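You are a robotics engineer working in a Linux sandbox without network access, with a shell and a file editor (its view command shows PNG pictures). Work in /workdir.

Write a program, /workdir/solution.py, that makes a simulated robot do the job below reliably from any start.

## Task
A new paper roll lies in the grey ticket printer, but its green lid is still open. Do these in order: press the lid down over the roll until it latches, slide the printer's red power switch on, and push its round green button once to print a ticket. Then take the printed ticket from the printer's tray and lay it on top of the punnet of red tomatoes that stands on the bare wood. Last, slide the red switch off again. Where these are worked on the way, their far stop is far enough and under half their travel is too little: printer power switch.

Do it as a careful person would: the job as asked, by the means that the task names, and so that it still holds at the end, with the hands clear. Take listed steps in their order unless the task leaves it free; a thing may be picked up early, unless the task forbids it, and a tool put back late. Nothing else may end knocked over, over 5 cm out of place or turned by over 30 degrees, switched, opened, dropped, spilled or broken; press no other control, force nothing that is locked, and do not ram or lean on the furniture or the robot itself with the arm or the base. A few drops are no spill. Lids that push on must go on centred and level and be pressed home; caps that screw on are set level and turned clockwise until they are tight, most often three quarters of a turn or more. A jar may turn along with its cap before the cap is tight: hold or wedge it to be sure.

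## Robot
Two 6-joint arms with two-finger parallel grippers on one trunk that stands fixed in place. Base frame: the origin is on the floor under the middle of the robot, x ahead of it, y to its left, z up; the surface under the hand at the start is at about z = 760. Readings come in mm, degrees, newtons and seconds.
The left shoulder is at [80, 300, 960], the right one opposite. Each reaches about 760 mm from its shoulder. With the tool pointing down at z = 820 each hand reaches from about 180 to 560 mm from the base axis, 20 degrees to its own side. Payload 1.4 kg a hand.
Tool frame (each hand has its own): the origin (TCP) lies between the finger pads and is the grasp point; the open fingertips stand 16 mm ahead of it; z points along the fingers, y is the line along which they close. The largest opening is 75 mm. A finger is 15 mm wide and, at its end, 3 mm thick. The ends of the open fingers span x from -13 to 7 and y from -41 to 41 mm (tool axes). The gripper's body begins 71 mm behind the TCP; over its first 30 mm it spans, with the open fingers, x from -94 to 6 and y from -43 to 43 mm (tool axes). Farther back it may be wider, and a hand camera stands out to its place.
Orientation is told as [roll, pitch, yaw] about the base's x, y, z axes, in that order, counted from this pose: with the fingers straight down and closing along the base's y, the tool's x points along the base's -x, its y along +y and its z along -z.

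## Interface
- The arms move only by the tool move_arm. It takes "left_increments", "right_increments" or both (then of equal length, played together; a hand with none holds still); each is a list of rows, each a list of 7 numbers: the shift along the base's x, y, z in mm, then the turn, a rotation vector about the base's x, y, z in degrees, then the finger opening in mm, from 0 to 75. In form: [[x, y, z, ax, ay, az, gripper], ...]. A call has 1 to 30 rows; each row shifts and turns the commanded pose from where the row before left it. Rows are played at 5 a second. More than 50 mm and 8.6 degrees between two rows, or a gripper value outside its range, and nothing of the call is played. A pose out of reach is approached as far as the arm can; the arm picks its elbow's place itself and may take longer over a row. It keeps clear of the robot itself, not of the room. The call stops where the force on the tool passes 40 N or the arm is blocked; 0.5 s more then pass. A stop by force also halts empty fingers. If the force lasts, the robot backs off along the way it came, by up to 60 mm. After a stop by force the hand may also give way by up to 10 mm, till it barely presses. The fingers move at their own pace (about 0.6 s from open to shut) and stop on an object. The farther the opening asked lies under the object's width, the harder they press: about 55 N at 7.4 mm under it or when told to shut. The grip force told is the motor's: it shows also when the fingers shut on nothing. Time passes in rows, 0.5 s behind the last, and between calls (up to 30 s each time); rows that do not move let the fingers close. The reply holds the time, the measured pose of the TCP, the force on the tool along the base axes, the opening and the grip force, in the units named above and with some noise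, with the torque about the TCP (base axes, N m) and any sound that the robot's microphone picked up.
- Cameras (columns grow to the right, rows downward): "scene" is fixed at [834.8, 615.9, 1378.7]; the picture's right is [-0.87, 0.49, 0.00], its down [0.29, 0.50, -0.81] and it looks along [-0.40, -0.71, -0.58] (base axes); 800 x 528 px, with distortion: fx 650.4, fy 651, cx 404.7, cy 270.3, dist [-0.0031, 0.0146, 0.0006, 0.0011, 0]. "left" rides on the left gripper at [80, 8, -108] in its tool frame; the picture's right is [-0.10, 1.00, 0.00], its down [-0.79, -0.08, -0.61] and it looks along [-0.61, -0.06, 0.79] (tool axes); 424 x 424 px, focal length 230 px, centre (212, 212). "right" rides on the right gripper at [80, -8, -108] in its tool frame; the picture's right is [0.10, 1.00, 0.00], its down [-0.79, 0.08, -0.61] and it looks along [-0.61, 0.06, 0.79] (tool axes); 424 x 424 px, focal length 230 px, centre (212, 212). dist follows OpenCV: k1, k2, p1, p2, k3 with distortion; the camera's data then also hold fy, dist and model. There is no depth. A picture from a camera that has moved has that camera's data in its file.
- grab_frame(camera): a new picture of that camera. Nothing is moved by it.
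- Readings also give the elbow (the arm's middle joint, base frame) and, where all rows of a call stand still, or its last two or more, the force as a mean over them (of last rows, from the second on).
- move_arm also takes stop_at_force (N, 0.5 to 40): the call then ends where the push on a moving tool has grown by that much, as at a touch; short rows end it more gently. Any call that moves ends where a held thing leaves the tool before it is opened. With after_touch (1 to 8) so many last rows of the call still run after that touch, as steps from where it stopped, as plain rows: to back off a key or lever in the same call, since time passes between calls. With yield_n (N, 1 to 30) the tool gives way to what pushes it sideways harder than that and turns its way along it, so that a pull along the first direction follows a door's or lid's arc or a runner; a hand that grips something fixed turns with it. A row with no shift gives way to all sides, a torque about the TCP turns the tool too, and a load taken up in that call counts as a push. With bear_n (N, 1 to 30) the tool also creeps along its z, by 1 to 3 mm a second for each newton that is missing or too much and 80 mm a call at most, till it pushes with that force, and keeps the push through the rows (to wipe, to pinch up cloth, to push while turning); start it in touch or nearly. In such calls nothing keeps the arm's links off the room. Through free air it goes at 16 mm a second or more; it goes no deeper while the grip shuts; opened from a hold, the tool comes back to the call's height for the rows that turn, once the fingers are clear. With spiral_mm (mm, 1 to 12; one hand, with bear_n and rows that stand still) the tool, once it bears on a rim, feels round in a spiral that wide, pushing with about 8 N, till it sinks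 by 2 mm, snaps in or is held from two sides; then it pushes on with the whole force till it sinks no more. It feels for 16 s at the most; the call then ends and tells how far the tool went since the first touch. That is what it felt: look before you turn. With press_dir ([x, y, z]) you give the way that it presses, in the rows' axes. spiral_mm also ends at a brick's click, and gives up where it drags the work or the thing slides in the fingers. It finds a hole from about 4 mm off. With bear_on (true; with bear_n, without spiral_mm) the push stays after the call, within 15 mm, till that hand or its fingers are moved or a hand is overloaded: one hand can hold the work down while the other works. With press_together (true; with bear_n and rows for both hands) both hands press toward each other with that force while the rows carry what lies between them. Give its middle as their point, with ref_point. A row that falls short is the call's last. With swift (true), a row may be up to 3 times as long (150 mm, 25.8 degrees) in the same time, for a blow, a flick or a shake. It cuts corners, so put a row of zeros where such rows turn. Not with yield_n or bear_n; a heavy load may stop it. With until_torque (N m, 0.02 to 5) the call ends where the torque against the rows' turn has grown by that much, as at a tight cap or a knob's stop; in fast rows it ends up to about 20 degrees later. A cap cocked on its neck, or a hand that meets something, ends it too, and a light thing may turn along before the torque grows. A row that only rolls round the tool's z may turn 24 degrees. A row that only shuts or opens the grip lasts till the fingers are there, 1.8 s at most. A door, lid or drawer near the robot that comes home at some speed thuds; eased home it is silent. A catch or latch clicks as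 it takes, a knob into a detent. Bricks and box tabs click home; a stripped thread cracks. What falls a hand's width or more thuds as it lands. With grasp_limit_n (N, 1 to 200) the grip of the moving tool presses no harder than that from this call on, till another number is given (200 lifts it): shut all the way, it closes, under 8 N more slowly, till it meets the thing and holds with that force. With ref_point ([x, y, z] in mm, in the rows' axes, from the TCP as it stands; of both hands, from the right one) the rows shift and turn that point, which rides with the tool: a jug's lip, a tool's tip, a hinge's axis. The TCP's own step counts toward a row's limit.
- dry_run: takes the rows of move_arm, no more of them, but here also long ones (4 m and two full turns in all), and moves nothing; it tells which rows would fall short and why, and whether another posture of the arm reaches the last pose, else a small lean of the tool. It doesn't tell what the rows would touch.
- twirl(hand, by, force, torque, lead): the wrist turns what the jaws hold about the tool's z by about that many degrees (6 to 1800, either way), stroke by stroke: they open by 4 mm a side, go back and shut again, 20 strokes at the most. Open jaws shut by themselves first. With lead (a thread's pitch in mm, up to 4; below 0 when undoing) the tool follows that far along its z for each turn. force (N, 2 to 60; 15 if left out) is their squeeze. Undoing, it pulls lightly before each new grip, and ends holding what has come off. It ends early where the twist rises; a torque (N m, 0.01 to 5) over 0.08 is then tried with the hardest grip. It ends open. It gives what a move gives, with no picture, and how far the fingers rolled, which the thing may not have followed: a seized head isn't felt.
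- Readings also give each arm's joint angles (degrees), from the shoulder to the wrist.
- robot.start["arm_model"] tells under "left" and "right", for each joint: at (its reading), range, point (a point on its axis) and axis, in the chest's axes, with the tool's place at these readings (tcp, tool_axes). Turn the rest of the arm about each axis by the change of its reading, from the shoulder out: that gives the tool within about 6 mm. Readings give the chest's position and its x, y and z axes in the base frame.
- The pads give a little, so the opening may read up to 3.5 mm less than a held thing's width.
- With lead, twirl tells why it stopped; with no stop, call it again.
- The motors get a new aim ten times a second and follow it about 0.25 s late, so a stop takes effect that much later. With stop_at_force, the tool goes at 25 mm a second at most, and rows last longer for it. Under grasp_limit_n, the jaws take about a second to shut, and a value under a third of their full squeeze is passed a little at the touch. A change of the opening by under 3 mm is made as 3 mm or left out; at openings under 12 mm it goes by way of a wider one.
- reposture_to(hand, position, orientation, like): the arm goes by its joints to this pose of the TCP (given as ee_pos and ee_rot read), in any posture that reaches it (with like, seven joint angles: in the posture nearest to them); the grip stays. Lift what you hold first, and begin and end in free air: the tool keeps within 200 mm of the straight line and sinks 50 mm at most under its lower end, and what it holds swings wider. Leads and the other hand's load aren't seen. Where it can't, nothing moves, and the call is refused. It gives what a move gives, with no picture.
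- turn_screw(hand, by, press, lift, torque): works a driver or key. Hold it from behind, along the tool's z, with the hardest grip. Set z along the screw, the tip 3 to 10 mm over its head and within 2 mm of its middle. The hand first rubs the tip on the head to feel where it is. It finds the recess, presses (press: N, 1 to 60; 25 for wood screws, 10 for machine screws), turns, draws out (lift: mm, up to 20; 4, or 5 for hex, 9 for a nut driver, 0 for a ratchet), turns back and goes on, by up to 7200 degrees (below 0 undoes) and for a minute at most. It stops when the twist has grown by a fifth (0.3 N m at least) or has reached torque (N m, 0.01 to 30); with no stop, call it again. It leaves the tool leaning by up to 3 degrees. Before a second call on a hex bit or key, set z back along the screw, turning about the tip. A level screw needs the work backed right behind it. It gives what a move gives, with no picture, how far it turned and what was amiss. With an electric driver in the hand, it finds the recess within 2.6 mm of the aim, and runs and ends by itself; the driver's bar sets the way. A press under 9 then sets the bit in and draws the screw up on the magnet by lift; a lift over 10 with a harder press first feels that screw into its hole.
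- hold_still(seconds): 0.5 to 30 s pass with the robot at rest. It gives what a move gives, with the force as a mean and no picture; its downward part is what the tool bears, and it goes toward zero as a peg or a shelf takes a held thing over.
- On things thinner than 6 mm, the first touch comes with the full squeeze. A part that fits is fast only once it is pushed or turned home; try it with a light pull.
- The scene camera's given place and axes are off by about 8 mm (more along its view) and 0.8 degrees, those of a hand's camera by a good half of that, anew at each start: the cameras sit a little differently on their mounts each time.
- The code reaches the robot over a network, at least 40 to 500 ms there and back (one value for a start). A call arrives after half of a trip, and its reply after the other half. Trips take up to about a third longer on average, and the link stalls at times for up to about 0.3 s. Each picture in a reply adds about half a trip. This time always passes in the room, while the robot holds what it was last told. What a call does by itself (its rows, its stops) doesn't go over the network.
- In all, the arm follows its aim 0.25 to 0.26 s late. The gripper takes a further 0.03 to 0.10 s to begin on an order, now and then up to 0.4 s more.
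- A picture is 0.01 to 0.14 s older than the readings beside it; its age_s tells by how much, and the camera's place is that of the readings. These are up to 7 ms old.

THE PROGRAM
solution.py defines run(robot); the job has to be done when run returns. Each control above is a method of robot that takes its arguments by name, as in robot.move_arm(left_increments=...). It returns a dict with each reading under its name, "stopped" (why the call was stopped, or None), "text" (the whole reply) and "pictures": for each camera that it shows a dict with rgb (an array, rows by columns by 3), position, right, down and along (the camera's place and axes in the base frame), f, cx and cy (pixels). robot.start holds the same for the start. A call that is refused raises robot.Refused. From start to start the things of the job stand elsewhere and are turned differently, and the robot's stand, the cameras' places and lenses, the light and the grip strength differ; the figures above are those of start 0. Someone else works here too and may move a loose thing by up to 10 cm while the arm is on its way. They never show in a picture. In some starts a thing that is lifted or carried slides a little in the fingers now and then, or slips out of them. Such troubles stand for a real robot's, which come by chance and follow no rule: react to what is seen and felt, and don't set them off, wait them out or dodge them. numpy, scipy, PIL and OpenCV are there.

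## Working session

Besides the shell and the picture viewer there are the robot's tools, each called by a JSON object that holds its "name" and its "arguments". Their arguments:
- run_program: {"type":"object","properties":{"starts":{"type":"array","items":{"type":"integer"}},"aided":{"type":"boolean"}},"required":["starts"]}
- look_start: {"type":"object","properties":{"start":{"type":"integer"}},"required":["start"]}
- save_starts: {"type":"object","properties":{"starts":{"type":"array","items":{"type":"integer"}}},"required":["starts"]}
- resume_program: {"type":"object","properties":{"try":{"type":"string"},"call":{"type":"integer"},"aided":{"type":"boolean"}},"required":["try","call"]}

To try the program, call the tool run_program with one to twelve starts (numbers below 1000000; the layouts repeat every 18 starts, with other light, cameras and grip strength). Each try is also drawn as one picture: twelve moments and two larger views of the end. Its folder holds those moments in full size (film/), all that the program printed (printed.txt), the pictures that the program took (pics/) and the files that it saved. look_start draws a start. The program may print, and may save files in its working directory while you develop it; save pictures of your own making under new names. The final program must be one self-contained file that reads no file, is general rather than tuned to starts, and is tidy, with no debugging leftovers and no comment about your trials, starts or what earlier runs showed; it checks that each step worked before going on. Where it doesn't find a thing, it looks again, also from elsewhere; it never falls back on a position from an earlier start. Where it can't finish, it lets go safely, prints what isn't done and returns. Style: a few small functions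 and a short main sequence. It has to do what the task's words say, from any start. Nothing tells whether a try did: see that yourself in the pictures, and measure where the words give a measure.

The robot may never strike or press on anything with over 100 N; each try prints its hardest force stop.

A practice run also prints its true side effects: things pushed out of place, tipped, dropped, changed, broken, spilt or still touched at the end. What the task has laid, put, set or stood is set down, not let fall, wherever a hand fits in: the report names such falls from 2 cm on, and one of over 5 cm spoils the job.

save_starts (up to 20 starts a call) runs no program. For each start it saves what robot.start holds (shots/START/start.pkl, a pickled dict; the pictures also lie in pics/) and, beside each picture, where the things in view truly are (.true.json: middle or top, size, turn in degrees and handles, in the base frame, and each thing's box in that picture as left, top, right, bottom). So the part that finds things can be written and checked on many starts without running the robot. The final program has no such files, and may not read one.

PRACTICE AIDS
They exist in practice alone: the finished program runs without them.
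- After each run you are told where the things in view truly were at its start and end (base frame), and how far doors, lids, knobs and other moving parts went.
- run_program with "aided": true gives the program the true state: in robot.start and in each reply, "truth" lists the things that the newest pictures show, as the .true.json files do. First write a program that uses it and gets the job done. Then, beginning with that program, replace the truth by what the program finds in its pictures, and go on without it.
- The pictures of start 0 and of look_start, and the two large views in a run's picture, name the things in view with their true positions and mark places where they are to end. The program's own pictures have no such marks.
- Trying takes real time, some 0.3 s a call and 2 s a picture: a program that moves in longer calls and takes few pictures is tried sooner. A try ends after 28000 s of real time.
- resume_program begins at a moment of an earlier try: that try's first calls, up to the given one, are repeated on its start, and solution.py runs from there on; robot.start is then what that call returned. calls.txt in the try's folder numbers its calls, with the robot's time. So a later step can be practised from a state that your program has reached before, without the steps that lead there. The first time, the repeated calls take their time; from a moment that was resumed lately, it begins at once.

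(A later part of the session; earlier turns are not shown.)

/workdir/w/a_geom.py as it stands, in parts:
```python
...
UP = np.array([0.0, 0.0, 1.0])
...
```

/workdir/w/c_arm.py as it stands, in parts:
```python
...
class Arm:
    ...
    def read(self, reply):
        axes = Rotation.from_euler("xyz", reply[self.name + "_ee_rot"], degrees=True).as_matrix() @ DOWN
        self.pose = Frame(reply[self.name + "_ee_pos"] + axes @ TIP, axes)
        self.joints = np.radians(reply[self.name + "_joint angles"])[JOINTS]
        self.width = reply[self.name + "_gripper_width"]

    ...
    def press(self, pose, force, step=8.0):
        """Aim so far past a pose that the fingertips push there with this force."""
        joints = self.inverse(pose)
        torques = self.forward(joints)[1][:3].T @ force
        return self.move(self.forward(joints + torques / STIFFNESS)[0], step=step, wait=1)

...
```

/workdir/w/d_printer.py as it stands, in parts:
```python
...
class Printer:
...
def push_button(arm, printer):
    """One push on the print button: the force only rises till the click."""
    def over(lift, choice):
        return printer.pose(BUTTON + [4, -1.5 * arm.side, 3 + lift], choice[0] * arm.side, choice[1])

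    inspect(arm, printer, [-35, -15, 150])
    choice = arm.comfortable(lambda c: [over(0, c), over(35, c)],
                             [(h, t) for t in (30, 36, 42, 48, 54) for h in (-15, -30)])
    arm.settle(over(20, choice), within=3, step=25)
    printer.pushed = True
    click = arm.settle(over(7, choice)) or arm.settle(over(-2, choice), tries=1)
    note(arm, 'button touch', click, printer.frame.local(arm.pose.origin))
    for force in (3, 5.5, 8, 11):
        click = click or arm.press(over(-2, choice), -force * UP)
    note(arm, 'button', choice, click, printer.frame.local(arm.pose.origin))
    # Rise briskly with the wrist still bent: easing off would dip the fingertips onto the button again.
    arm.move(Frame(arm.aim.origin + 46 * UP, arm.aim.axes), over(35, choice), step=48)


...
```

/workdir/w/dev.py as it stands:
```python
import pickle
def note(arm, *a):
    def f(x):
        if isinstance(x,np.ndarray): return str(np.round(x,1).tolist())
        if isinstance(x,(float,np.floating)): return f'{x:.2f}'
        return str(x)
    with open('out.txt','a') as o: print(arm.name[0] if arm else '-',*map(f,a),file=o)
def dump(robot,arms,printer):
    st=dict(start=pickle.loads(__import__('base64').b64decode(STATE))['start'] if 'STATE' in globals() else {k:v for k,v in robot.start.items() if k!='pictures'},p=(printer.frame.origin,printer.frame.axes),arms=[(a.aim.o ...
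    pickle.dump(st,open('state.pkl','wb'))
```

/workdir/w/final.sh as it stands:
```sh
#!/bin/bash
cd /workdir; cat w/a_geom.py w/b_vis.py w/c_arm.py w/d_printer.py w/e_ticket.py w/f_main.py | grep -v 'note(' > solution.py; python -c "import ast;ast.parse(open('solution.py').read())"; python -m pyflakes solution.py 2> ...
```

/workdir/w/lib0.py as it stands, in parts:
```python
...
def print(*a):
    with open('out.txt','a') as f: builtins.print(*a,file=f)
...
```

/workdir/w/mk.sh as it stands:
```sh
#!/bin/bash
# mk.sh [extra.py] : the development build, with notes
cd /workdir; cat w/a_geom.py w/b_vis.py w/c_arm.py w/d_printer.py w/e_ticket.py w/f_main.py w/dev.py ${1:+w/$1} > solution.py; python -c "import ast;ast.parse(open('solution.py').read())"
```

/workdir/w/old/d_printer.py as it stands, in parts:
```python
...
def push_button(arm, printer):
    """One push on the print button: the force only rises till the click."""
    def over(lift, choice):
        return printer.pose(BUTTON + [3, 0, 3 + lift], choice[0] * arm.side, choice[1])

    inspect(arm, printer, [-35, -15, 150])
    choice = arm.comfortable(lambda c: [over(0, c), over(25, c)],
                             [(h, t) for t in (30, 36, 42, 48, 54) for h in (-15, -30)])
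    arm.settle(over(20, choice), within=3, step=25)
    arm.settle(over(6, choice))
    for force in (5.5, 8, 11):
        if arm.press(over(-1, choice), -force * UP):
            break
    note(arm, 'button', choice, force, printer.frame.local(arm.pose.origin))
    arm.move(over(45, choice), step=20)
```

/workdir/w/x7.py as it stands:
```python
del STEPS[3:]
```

{"name": "run_program", "arguments": {"starts": [42,51,43,31], "aided": true}}

```text
start 42: the program ran to its end; ended at 45 s after 49 calls; force stops 0; side effects: none; picture: runs/021_start42/film.png
truly, at the start (base frame, mm): printer lid middle [586.0, -30.0, 899.0], turned to 59.6 degrees (shut 0.0, open 105.0); printer power switch middle [473.0, 13.0, 859.0], slid to 0.0 (shut 0.0, open 24.0); print button middle [475.0, -62.0, 856.0], slid to -0.0 (shut 0.0, open 3.0); tomato punnet middle [347.0, -346.0, 793.0], turned -151.0 degrees; printer lid release lever middle [531.0, -103.0, 834.0], slid to -0.0 (shut 0.0, open 6.0); scrap tub middle [350.0, -585.0, 825.0], turned -88.0 degrees; ticket printer middle [496.0, -30.0, 806.0], turned -90.0 degrees; ticket roll middle [556.0, -30.0, 814.0], turned 0.0 degrees; label strip middle [650.0, -560.0, 760.0], turned -89.0 degrees; vegetable label middle [650.0, -572.0, 761.0], turned -89.0 degrees; tomato middle [806.0, 257.0, 794.0]; tomato middle [807.0, 173.0, 794.0]
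truly, at the end (base frame, mm): printer lid middle [562.0, -30.0, 857.0], turned to 0.2 degrees (shut 0.0, open 105.0); printer power switch middle [473.0, -11.0, 859.0], slid to 24.0 (shut 0.0, open 24.0); print button middle [475.0, -62.0, 856.0], slid to -0.0 (shut 0.0, open 3.0); tomato punnet middle [347.0, -346.0, 793.0], turned -151.0 degrees; printer lid release lever middle [531.0, -103.0, 834.0], slid to -0.0 (shut 0.0, open 6.0); scrap tub middle [350.0, -585.0, 825.0], turned -88.0 degrees; ticket printer middle [496.0, -30.0, 806.0], turned -90.0 degrees; ticket roll middle [556.0, -30.0, 814.0], turned 0.0 degrees; label strip middle [650.0, -560.0, 760.0], turned -89.0 degrees; vegetable label middle [650.0, -572.0, 761.0], turned -89.0 degrees
truly, parts that move: printer lid turns from 0 (shut) to 105 (open) degrees: 59.6 at the start, 0 to 59.6 on the way, 0.2 at the end; printer power switch slides from 0 (shut) to 24 (open) mm: 0 at the start, 0 to 24 on the way, 24 at the end; print button slides from 0 (shut) to 3 (open) mm: -0 at the start, -0 to 3 on the way, -0 at the end; printer lid release lever slides from 0 (shut) to 6 (open) mm: -0 at the start, -0 to -0 on the way, -0 at the end; packing scale tare button slides from 0 (shut) to 2 (open) mm: -0 at the start, -0 to -0 on the way, -0 at the end
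All done.

start 51: the program ran to its end; ended at 55 s after 46 calls; force stops 0; side effects: none; picture: runs/021_start51/film.png
truly, at the start (base frame, mm): printer lid middle [636.0, 20.0, 899.0], turned to 59.6 degrees (shut 0.0, open 105.0); printer power switch middle [523.0, 63.0, 859.0], slid to 0.0 (shut 0.0, open 24.0); print button middle [525.0, -12.0, 856.0], slid to -0.0 (shut 0.0, open 3.0); tomato punnet middle [510.0, -164.0, 793.0], turned 168.0 degrees; scrap tub middle [400.0, -535.0, 825.0], turned -88.0 degrees; printer lid release lever middle [581.0, -53.0, 834.0], slid to -0.0 (shut 0.0, open 6.0); supplies drawer middle [467.0, 85.0, 651.0], slid to 0.0 (shut 0.0, open 340.0); ticket printer middle [546.0, 20.0, 806.0], turned -90.0 degrees; ticket roll middle [606.0, 20.0, 814.0], turned 0.0 degrees; label strip middle [700.0, -510.0, 760.0], turned -89.0 degrees; vegetable label middle [700.0, -522.0, 761.0], turned -89.0 degrees; tomato middle [776.0, 144.0, 794.0]; backing paper middle [702.0, -607.0, 760.0], turned to -0.0 degrees (shut 0.0, open 150.0)
truly, at the end (base frame, mm): printer lid middle [612.0, 20.0, 857.0], turned to 0.2 degrees (shut 0.0, open 105.0); printer power switch middle [523.0, 39.0, 859.0], slid to 24.0 (shut 0.0, open 24.0); print button middle [525.0, -12.0, 856.0], slid to -0.0 (shut 0.0, open 3.0); tomato punnet middle [510.0, -164.0, 793.0], turned 168.0 degrees; scrap tub middle [400.0, -535.0, 825.0], turned -88.0 degrees; printer lid release lever middle [581.0, -53.0, 834.0], slid to -0.0 (shut 0.0, open 6.0); ticket printer middle [546.0, 20.0, 806.0], turned -90.0 degrees; ticket roll middle [606.0, 20.0, 814.0], turned 0.0 degrees; tomato middle [775.0, 307.0, 794.0];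 tomato middle [776.0, 223.0, 794.0]; label strip middle [700.0, -510.0, 760.0], turned -89.0 degrees; vegetable label middle [700.0, -522.0, 761.0], turned -89.0 degrees
truly, parts that move: printer lid turns from 0 (shut) to 105 (open) degrees: 59.6 at the start, -0 to 59.6 on the way, 0.2 at the end; printer power switch slides from 0 (shut) to 24 (open) mm: 0 at the start, 0 to 24 on the way, 24 at the end; print button slides from 0 (shut) to 3 (open) mm: -0 at the start, -0 to 2.5 on the way, -0 at the end; printer lid release lever slides from 0 (shut) to 6 (open) mm: -0 at the start, -0 to -0 on the way, -0 at the end; supplies drawer slides from 0 (shut) to 340 (open) mm: 0 at the start, 0 to 0 on the way, 0 at the end; backing paper turns from 0 (shut) to 150 (open) degrees: -0 at the start, -0 to -0 on the way, -0 at the end; packing scale tare button slides from 0 (shut) to 2 (open) mm: -0 at the start, -0 to -0 on the way, -0 at the end
All done.

start 43: the program ran to its end; ended at 63 s after 52 calls; force stops 0; side effects: none; picture: runs/021_start43/film.png
truly, at the start (base frame, mm): printer lid middle [686.0, 70.0, 899.0], turned to 59.6 degrees (shut 0.0, open 105.0); printer power switch middle [573.0, 113.0, 859.0], slid to 0.0 (shut 0.0, open 24.0); print button middle [575.0, 38.0, 856.0], slid to -0.0 (shut 0.0, open 3.0); tomato punnet middle [526.0, -292.0, 793.0], turned -22.0 degrees; scrap tub middle [450.0, -485.0, 825.0], turned -88.0 degrees; tools drawer middle [517.0, -355.0, 651.0], slid to 0.0 (shut 0.0, open 340.0); supplies drawer middle [517.0, 135.0, 651.0], slid to 0.0 (shut 0.0, open 340.0); ticket printer middle [596.0, 70.0, 806.0], turned -90.0 degrees; ticket roll middle [656.0, 70.0, 814.0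], turned 0.0 degrees; printer lid release lever middle [631.0, -3.0, 834.0], slid to -0.0 (shut 0.0, open 6.0)
truly, at the end (base frame, mm): printer lid middle [662.0, 70.0, 857.0], turned to 0.2 degrees (shut 0.0, open 105.0); printer power switch middle [573.0, 89.0, 859.0], slid to 24.0 (shut 0.0, open 24.0); print button middle [575.0, 38.0, 856.0], slid to -0.0 (shut 0.0, open 3.0); tomato punnet middle [526.0, -292.0, 793.0], turned -22.0 degrees; scrap tub middle [450.0, -485.0, 825.0], turned -88.0 degrees; ticket printer middle [597.0, 70.0, 806.0], turned -90.0 degrees; ticket roll middle [656.0, 70.0, 814.0], turned 0.0 degrees; printer lid release lever middle [631.0, -3.0, 834.0], slid to -0.0 (shut 0.0, open 6.0)
truly, parts that move: printer lid turns from 0 (shut) to 105 (open) degrees: 59.6 at the start, -0 to 59.6 on the way, 0.2 at the end; printer power switch slides from 0 (shut) to 24 (open) mm: 0 at the start, 0 to 24 on the way, 24 at the end; print button slides from 0 (shut) to 3 (open) mm: -0 at the start, -0 to 2.6 on the way, -0 at the end; tools drawer slides from 0 (shut) to 340 (open) mm: 0 at the start, 0 to 0 on the way, 0 at the end; supplies drawer slides from 0 (shut) to 340 (open) mm: 0 at the start, 0 to 0 on the way, 0 at the end; printer lid release lever slides from 0 (shut) to 6 (open) mm: -0 at the start, -0 to -0 on the way, -0 at the end; packing scale tare button slides from 0 (shut) to 2 (open) mm: -0 at the start, -0 to -0 on the way, -0 at the end
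All done.

start 31: the program ran to its end; ended at 64 s after 53 calls; force stops 0; side effects: none; picture: runs/021_start31/film.png
truly, at the start (base frame, mm): printer lid middle [636.0, -30.0, 899.0], turned to 59.6 degrees (shut 0.0, open 105.0); printer power switch middle [523.0, 13.0, 859.0], slid to 0.0 (shut 0.0, open 24.0); print button middle [525.0, -62.0, 856.0], slid to -0.0 (shut 0.0, open 3.0); tomato punnet middle [490.0, -225.0, 793.0], turned -174.0 degrees; scrap tub middle [400.0, -585.0, 825.0], turned -88.0 degrees; ticket printer middle [546.0, -30.0, 806.0], turned -90.0 degrees; ticket roll middle [606.0, -30.0, 814.0], turned 0.0 degrees; supplies drawer middle [467.0, 35.0, 651.0], slid to 0.0 (shut 0.0, open 340.0); tomato middle [757.0, 257.0, 794.0]; tomato middle [758.0, 173.0, 794.0]; label strip middle [700.0, -560.0, 760.0], turned -89.0 degrees; vegetable label middle [700.0, -572.0, 761.0], turned -89.0 degrees; tomato middle [758.0, 94.0, 794.0]; tomato middle [832.0, 254.0, 794.0]
truly, at the end (base frame, mm): printer lid middle [612.0, -30.0, 857.0], turned to 0.2 degrees (shut 0.0, open 105.0); printer power switch middle [523.0, -11.0, 859.0], slid to 24.0 (shut 0.0, open 24.0); print button middle [525.0, -62.0, 856.0], slid to -0.0 (shut 0.0, open 3.0); tomato punnet middle [490.0, -225.0, 793.0], turned -174.0 degrees; printer lid release lever middle [581.0, -103.0, 834.0], slid to -0.0 (shut 0.0, open 6.0); scrap tub middle [400.0, -585.0, 825.0], turned -88.0 degrees; ticket printer middle [547.0, -30.0, 806.0], turned -90.0 degrees; ticket roll middle [606.0, -30.0, 814.0], turned 0.0 degrees; tomato middle [757.0, 257.0, 794.0]; tomato middle [758.0, 173.0, 794.0]; supplies drawer middle [467.0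, 35.0, 651.0], slid to 0.0 (shut 0.0, open 340.0)
truly, parts that move: printer lid turns from 0 (shut) to 105 (open) degrees: 59.6 at the start, -0 to 59.6 on the way, 0.2 at the end; printer power switch slides from 0 (shut) to 24 (open) mm: 0 at the start, 0 to 24 on the way, 24 at the end; print button slides from 0 (shut) to 3 (open) mm: -0 at the start, -0 to 1.8 on the way, -0 at the end; supplies drawer slides from 0 (shut) to 340 (open) mm: 0 at the start, 0 to 0 on the way, 0 at the end; printer lid release lever slides from 0 (shut) to 6 (open) mm: -0 at the start, -0 to -0 on the way, -0 at the end; packing scale tare button slides from 0 (shut) to 2 (open) mm: -0 at the start, -0 to -0 on the way, -0 at the end
All done.
```

```bash
cd /workdir; for d in runs/021_*; do echo $d; grep -E "button|click|ticket" $d/out.txt | tail -n +3 | cut -c1-90; done
```

```text
runs/021_start31
r button touch False [-18.0, -31.8, 100.1]
r REPLY None ['time_s: 57.4', 'heard: click']
r button (-15, 30) True [-18.6, -31.5, 98.6]
- ticket [-2.2, -0.1, 0.5] [0.3, 1.7, 0.1] 1.00 0.95
runs/021_start42
r button touch False [-18.4, -29.8, 98.7]
r REPLY None ['time_s: 40.4', 'heard: click']
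r button (-15, 30) True [-22.1, -31.4, 94.9]
- ticket [-1.2, -0.0, 0.1] [-0.3, 1.6, -0.0] 1.00 0.96
runs/021_start43
l REPLY None ['time_s: 56.4', 'heard: click']
l button touch True [-16.2, -35.0, 102.1]
l button (-15, 36) True [-16.2, -35.0, 102.1]
- ticket [-2.5, 0.2, 0.3] [-0.3, 1.7, -0.7] 1.00 0.93
runs/021_start51
l REPLY None ['time_s: 48.8', 'heard: click']
l button touch True [-16.9, -34.2, 96.9]
l button (-15, 30) True [-16.9, -34.2, 96.9]
- ticket [-2.4, 0.1, 0.0] [-0.2, 1.8, -0.6] 1.00 0.90
```

```bash
cd /workdir; python - <<'P'
def sub(f,a,b):
    s=open(f).read(); assert a in s,(f,a); open(f,'w').write(s.replace(a,b))
d='w/d_printer.py'
sub(d,'''    for force in (3, 5.5, 8, 11):
        click = click or arm.press(over(-2, choice), -force * UP)
''','''    for force in (5.5, 8, 11):
        if arm.press(over(-2, choice), -force * UP) or click:
            break
''')
sub(d,'the force only rises till the click.','touch it, then let the force only rise till it has clicked.')
P
w/mk.sh x7.py; sed -n '/^def push_button/,/^def see/p' w/d_printer.py
```

```text
def push_button(arm, printer):
    """One push on the print button: touch it, then let the force only rise till it has clicked."""
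    def over(lift, choice):
        return printer.pose(BUTTON + [4, -1.5 * arm.side, 3 + lift], choice[0] * arm.side, choice[1])

    inspect(arm, printer, [-35, -15, 150])
    choice = arm.comfortable(lambda c: [over(0, c), over(35, c)],
                             [(h, t) for t in (30, 36, 42, 48, 54) for h in (-15, -30)])
    arm.settle(over(20, choice), within=3, step=25)
    printer.pushed = True
    click = arm.settle(over(7, choice)) or arm.settle(over(-2, choice), tries=1)
    note(arm, 'button touch', click, printer.frame.local(arm.pose.origin))
    for force in (5.5, 8, 11):
        if arm.press(over(-2, choice), -force * UP) or click:
            break
    note(arm, 'button', choice, click, printer.frame.local(arm.pose.origin))
    # Rise briskly with the wrist still bent: easing off would dip the fingertips onto the button again.
    arm.move(Frame(arm.aim.origin + 46 * UP, arm.aim.axes), over(35, choice), step=48)


def see_ticket(view, guess, shift, yaw=2.5):
```

{"name": "run_program", "arguments": {"starts": [42,51,43,31], "aided": true}}

```text
start 42: the program ran to its end; ended at 46 s after 49 calls; force stops 0; side effects: none; picture: runs/022_start42/film.png
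truly, at the start (base frame, mm): printer lid middle [586.0, -30.0, 899.0], turned to 59.6 degrees (shut 0.0, open 105.0); printer power switch middle [473.0, 13.0, 859.0], slid to 0.0 (shut 0.0, open 24.0); print button middle [475.0, -62.0, 856.0], slid to -0.0 (shut 0.0, open 3.0); tomato punnet middle [347.0, -346.0, 793.0], turned -151.0 degrees; printer lid release lever middle [531.0, -103.0, 834.0], slid to -0.0 (shut 0.0, open 6.0); scrap tub middle [350.0, -585.0, 825.0], turned -88.0 degrees; ticket printer middle [496.0, -30.0, 806.0], turned -90.0 degrees; ticket roll middle [556.0, -30.0, 814.0], turned 0.0 degrees; label strip middle [650.0, -560.0, 760.0], turned -89.0 degrees; vegetable label middle [650.0, -572.0, 761.0], turned -89.0 degrees; tomato middle [806.0, 257.0, 794.0]; tomato middle [807.0, 173.0, 794.0]
truly, at the end (base frame, mm): printer lid middle [562.0, -30.0, 857.0], turned to 0.2 degrees (shut 0.0, open 105.0); printer power switch middle [473.0, -11.0, 859.0], slid to 24.0 (shut 0.0, open 24.0); print button middle [475.0, -62.0, 856.0], slid to -0.0 (shut 0.0, open 3.0); tomato punnet middle [347.0, -346.0, 793.0], turned -151.0 degrees; printer lid release lever middle [531.0, -103.0, 834.0], slid to -0.0 (shut 0.0, open 6.0); scrap tub middle [350.0, -585.0, 825.0], turned -88.0 degrees; ticket printer middle [496.0, -30.0, 806.0], turned -90.0 degrees; ticket roll middle [556.0, -30.0, 814.0], turned 0.0 degrees; label strip middle [650.0, -560.0, 760.0], turned -89.0 degrees; vegetable label middle [650.0, -572.0, 761.0], turned -89.0 degrees
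truly, parts that move: printer lid turns from 0 (shut) to 105 (open) degrees: 59.6 at the start, -0 to 59.6 on the way, 0.2 at the end; printer power switch slides from 0 (shut) to 24 (open) mm: 0 at the start, 0 to 24 on the way, 24 at the end; print button slides from 0 (shut) to 3 (open) mm: -0 at the start, -0 to 3 on the way, -0 at the end; printer lid release lever slides from 0 (shut) to 6 (open) mm: -0 at the start, -0 to -0 on the way, -0 at the end; packing scale tare button slides from 0 (shut) to 2 (open) mm: -0 at the start, -0 to -0 on the way, -0 at the end
All done.

start 51: the program ran to its end; ended at 62 s after 50 calls; force stops 0; side effects: none; picture: runs/022_start51/film.png
truly, at the start (base frame, mm): printer lid middle [636.0, 20.0, 899.0], turned to 59.6 degrees (shut 0.0, open 105.0); printer power switch middle [523.0, 63.0, 859.0], slid to 0.0 (shut 0.0, open 24.0); print button middle [525.0, -12.0, 856.0], slid to -0.0 (shut 0.0, open 3.0); tomato punnet middle [510.0, -164.0, 793.0], turned 168.0 degrees; scrap tub middle [400.0, -535.0, 825.0], turned -88.0 degrees; printer lid release lever middle [581.0, -53.0, 834.0], slid to -0.0 (shut 0.0, open 6.0); supplies drawer middle [467.0, 85.0, 651.0], slid to 0.0 (shut 0.0, open 340.0); ticket printer middle [546.0, 20.0, 806.0], turned -90.0 degrees; ticket roll middle [606.0, 20.0, 814.0], turned 0.0 degrees; label strip middle [700.0, -510.0, 760.0], turned -89.0 degrees; vegetable label middle [700.0, -522.0, 761.0], turned -89.0 degrees; tomato middle [776.0, 144.0, 794.0]; backing paper middle [702.0, -607.0, 760.0], turned to -0.0 degrees (shut 0.0, open 150.0)
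truly, at the end (base frame, mm): printer lid middle [612.0, 20.0, 857.0], turned to 0.2 degrees (shut 0.0, open 105.0); printer power switch middle [523.0, 39.0, 859.0], slid to 24.0 (shut 0.0, open 24.0); print button middle [525.0, -12.0, 856.0], slid to -0.0 (shut 0.0, open 3.0); tomato punnet middle [510.0, -164.0, 793.0], turned 168.0 degrees; scrap tub middle [400.0, -535.0, 825.0], turned -88.0 degrees; printer lid release lever middle [581.0, -52.0, 834.0], slid to -0.0 (shut 0.0, open 6.0); ticket printer middle [546.0, 20.0, 806.0], turned -90.0 degrees; ticket roll middle [606.0, 20.0, 814.0], turned 0.0 degrees; tomato middle [775.0, 307.0, 794.0]; tomato middle [776.0, 223.0, 794.0]; label strip middle [700.0, -510.0, 760.0], turned -89.0 degrees; vegetable label middle [700.0, -522.0, 761.0], turned -89.0 degrees
truly, parts that move: printer lid turns from 0 (shut) to 105 (open) degrees: 59.6 at the start, -0 to 59.6 on the way, 0.2 at the end; printer power switch slides from 0 (shut) to 24 (open) mm: 0 at the start, 0 to 24 on the way, 24 at the end; print button slides from 0 (shut) to 3 (open) mm: -0 at the start, -0 to 3 on the way, -0 at the end; printer lid release lever slides from 0 (shut) to 6 (open) mm: -0 at the start, -0 to -0 on the way, -0 at the end; supplies drawer slides from 0 (shut) to 340 (open) mm: 0 at the start, 0 to 0 on the way, 0 at the end; backing paper turns from 0 (shut) to 150 (open) degrees: -0 at the start, -0 to -0 on the way, -0 at the end; packing scale tare button slides from 0 (shut) to 2 (open) mm: -0 at the start, -0 to -0 on the way, -0 at the end
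All done.

start 43: the program ran to its end; ended at 62 s after 50 calls; force stops 0; side effects: none; picture: runs/022_start43/film.png
truly, at the start (base frame, mm): printer lid middle [686.0, 70.0, 899.0], turned to 59.6 degrees (shut 0.0, open 105.0); printer power switch middle [573.0, 113.0, 859.0], slid to 0.0 (shut 0.0, open 24.0); print button middle [575.0, 38.0, 856.0], slid to -0.0 (shut 0.0, open 3.0); tomato punnet middle [526.0, -292.0, 793.0], turned -22.0 degrees; scrap tub middle [450.0, -485.0, 825.0], turned -88.0 degrees; tools drawer middle [517.0, -355.0, 651.0], slid to 0.0 (shut 0.0, open 340.0); supplies drawer middle [517.0, 135.0, 651.0], slid to 0.0 (shut 0.0, open 340.0); ticket printer middle [596.0, 70.0, 806.0], turned -90.0 degrees; ticket roll middle [656.0, 70.0, 814.0], turned 0.0 degrees; printer lid release lever middle [631.0, -3.0, 834.0], slid to -0.0 (shut 0.0, open 6.0)
truly, at the end (base frame, mm): printer lid middle [662.0, 70.0, 857.0], turned to 0.2 degrees (shut 0.0, open 105.0); printer power switch middle [573.0, 89.0, 859.0], slid to 24.0 (shut 0.0, open 24.0); print button middle [575.0, 38.0, 856.0], slid to -0.0 (shut 0.0, open 3.0); tomato punnet middle [526.0, -292.0, 793.0], turned -22.0 degrees; scrap tub middle [450.0, -485.0, 825.0], turned -88.0 degrees; ticket printer middle [596.0, 70.0, 806.0], turned -90.0 degrees; ticket roll middle [656.0, 70.0, 814.0], turned 0.0 degrees; printer lid release lever middle [631.0, -3.0, 834.0], slid to -0.0 (shut 0.0, open 6.0)
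truly, parts that move: printer lid turns from 0 (shut) to 105 (open) degrees: 59.6 at the start, -0 to 59.6 on the way, 0.2 at the end; printer power switch slides from 0 (shut) to 24 (open) mm: 0 at the start, 0 to 24 on the way, 24 at the end; print button slides from 0 (shut) to 3 (open) mm: -0 at the start, -0 to 3 on the way, -0 at the end; tools drawer slides from 0 (shut) to 340 (open) mm: 0 at the start, 0 to 0 on the way, 0 at the end; supplies drawer slides from 0 (shut) to 340 (open) mm: 0 at the start, 0 to 0 on the way, 0 at the end; printer lid release lever slides from 0 (shut) to 6 (open) mm: -0 at the start, -0 to -0 on the way, -0 at the end; packing scale tare button slides from 0 (shut) to 2 (open) mm: -0 at the start, -0 to -0 on the way, -0 at the end
All done.

start 31: the program ran to its end; ended at 54 s after 44 calls; force stops 0; side effects: none; picture: runs/022_start31/film.png
truly, at the start (base frame, mm): printer lid middle [636.0, -30.0, 899.0], turned to 59.6 degrees (shut 0.0, open 105.0); printer power switch middle [523.0, 13.0, 859.0], slid to 0.0 (shut 0.0, open 24.0); print button middle [525.0, -62.0, 856.0], slid to -0.0 (shut 0.0, open 3.0); tomato punnet middle [490.0, -225.0, 793.0], turned -174.0 degrees; scrap tub middle [400.0, -585.0, 825.0], turned -88.0 degrees; ticket printer middle [546.0, -30.0, 806.0], turned -90.0 degrees; ticket roll middle [606.0, -30.0, 814.0], turned 0.0 degrees; supplies drawer middle [467.0, 35.0, 651.0], slid to 0.0 (shut 0.0, open 340.0); tomato middle [757.0, 257.0, 794.0]; tomato middle [758.0, 173.0, 794.0]; label strip middle [700.0, -560.0, 760.0], turned -89.0 degrees; vegetable label middle [700.0, -572.0, 761.0], turned -89.0 degrees; tomato middle [758.0, 94.0,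 794.0]; tomato middle [832.0, 254.0, 794.0]
truly, at the end (base frame, mm): printer lid middle [612.0, -30.0, 857.0], turned to 0.2 degrees (shut 0.0, open 105.0); printer power switch middle [523.0, -11.0, 859.0], slid to 24.0 (shut 0.0, open 24.0); print button middle [525.0, -62.0, 856.0], slid to -0.0 (shut 0.0, open 3.0); tomato punnet middle [490.0, -225.0, 793.0], turned -174.0 degrees; printer lid release lever middle [581.0, -103.0, 834.0], slid to -0.0 (shut 0.0, open 6.0); scrap tub middle [400.0, -585.0, 825.0], turned -88.0 degrees; ticket printer middle [547.0, -30.0, 806.0], turned -90.0 degrees; ticket roll middle [606.0, -30.0, 814.0], turned 0.0 degrees; tomato middle [757.0, 257.0, 794.0]; tomato middle [758.0, 173.0, 794.0]; supplies drawer middle [467.0, 35.0, 651.0], slid to 0.0 (shut 0.0, open 340.0)
truly, parts that move: printer lid turns from 0 (shut) to 105 (open) degrees: 59.6 at the start, -0 to 59.6 on the way, 0.2 at the end; printer power switch slides from 0 (shut) to 24 (open) mm: 0 at the start, 0 to 24 on the way, 24 at the end; print button slides from 0 (shut) to 3 (open) mm: -0 at the start, -0 to 3 on the way, -0 at the end; supplies drawer slides from 0 (shut) to 340 (open) mm: 0 at the start, 0 to 0 on the way, 0 at the end; printer lid release lever slides from 0 (shut) to 6 (open) mm: -0 at the start, -0 to -0 on the way, -0 at the end; packing scale tare button slides from 0 (shut) to 2 (open) mm: -0 at the start, -0 to -0 on the way, -0 at the end
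All done.
```

```bash
cd /workdir; for d in runs/022_*; do echo $d; grep -E "button|click|ticket" $d/out.txt | tail -n +3 | cut -c1-90; done
```

```text
runs/022_start31
r button touch False [-17.6, -30.1, 100.1]
r REPLY None ['time_s: 48.0', 'heard: click']
r button (-15, 30) False [-19.0, -31.4, 96.9]
- ticket [-2.2, -0.2, 0.6] [0.2, 1.8, 0.0] 1.00 0.95
runs/022_start42
r button touch False [-17.5, -29.8, 98.3]
r REPLY None ['time_s: 41.7', 'heard: click']
r button (-15, 30) False [-20.7, -30.6, 95.0]
- ticket [-1.0, 0.1, -0.1] [-0.1, 1.5, 0.0] 1.00 0.97
runs/022_start43
l REPLY None ['time_s: 53.1', 'heard: click']
l button touch True [-15.2, -33.9, 101.5]
l button (-15, 36) True [-16.9, -34.9, 100.8]
- ticket [-2.4, 0.2, 0.6] [-0.1, 1.8, -0.7] 1.00 0.93
runs/022_start51
l REPLY None ['time_s: 52.8', 'heard: click']
l button touch True [-19.8, -33.4, 96.8]
l button (-15, 30) True [-20.7, -33.0, 94.4]
- ticket [-2.3, 0.1, 0.1] [-0.1, 1.8, -0.8] 0.99 0.91
```

```bash
cd /workdir; w/final.sh; grep -nE "note|pickle|open\(|truth" solution.py; awk 'length>120' solution.py; cp solution.py w/final_v1.py; python - <<'P'
import random
random.seed(5)
print([18*random.randrange(100,55000)+i for i in range(18)])
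import ast,re
src=open('/workdir/solution.py').read()
names=[n.name for n in ast.walk(ast.parse(src)) if isinstance(n,(ast.FunctionDef,ast.ClassDef))]+re.findall(r'^([A-Z_]+) =',src,re.M)
print('used once:',[n for n in names if len(re.findall(r'\b'+n+r'\b',src))<2])
P
```

```text
  908  5001 40866 solution.py
[736596, 303121, 876836, 424731, 939838, 816287, 874608, 770965, 627056, 36009, 551080, 917165, 295590, 767371, 62978, 186837, 135358, 440387]
used once: []
```

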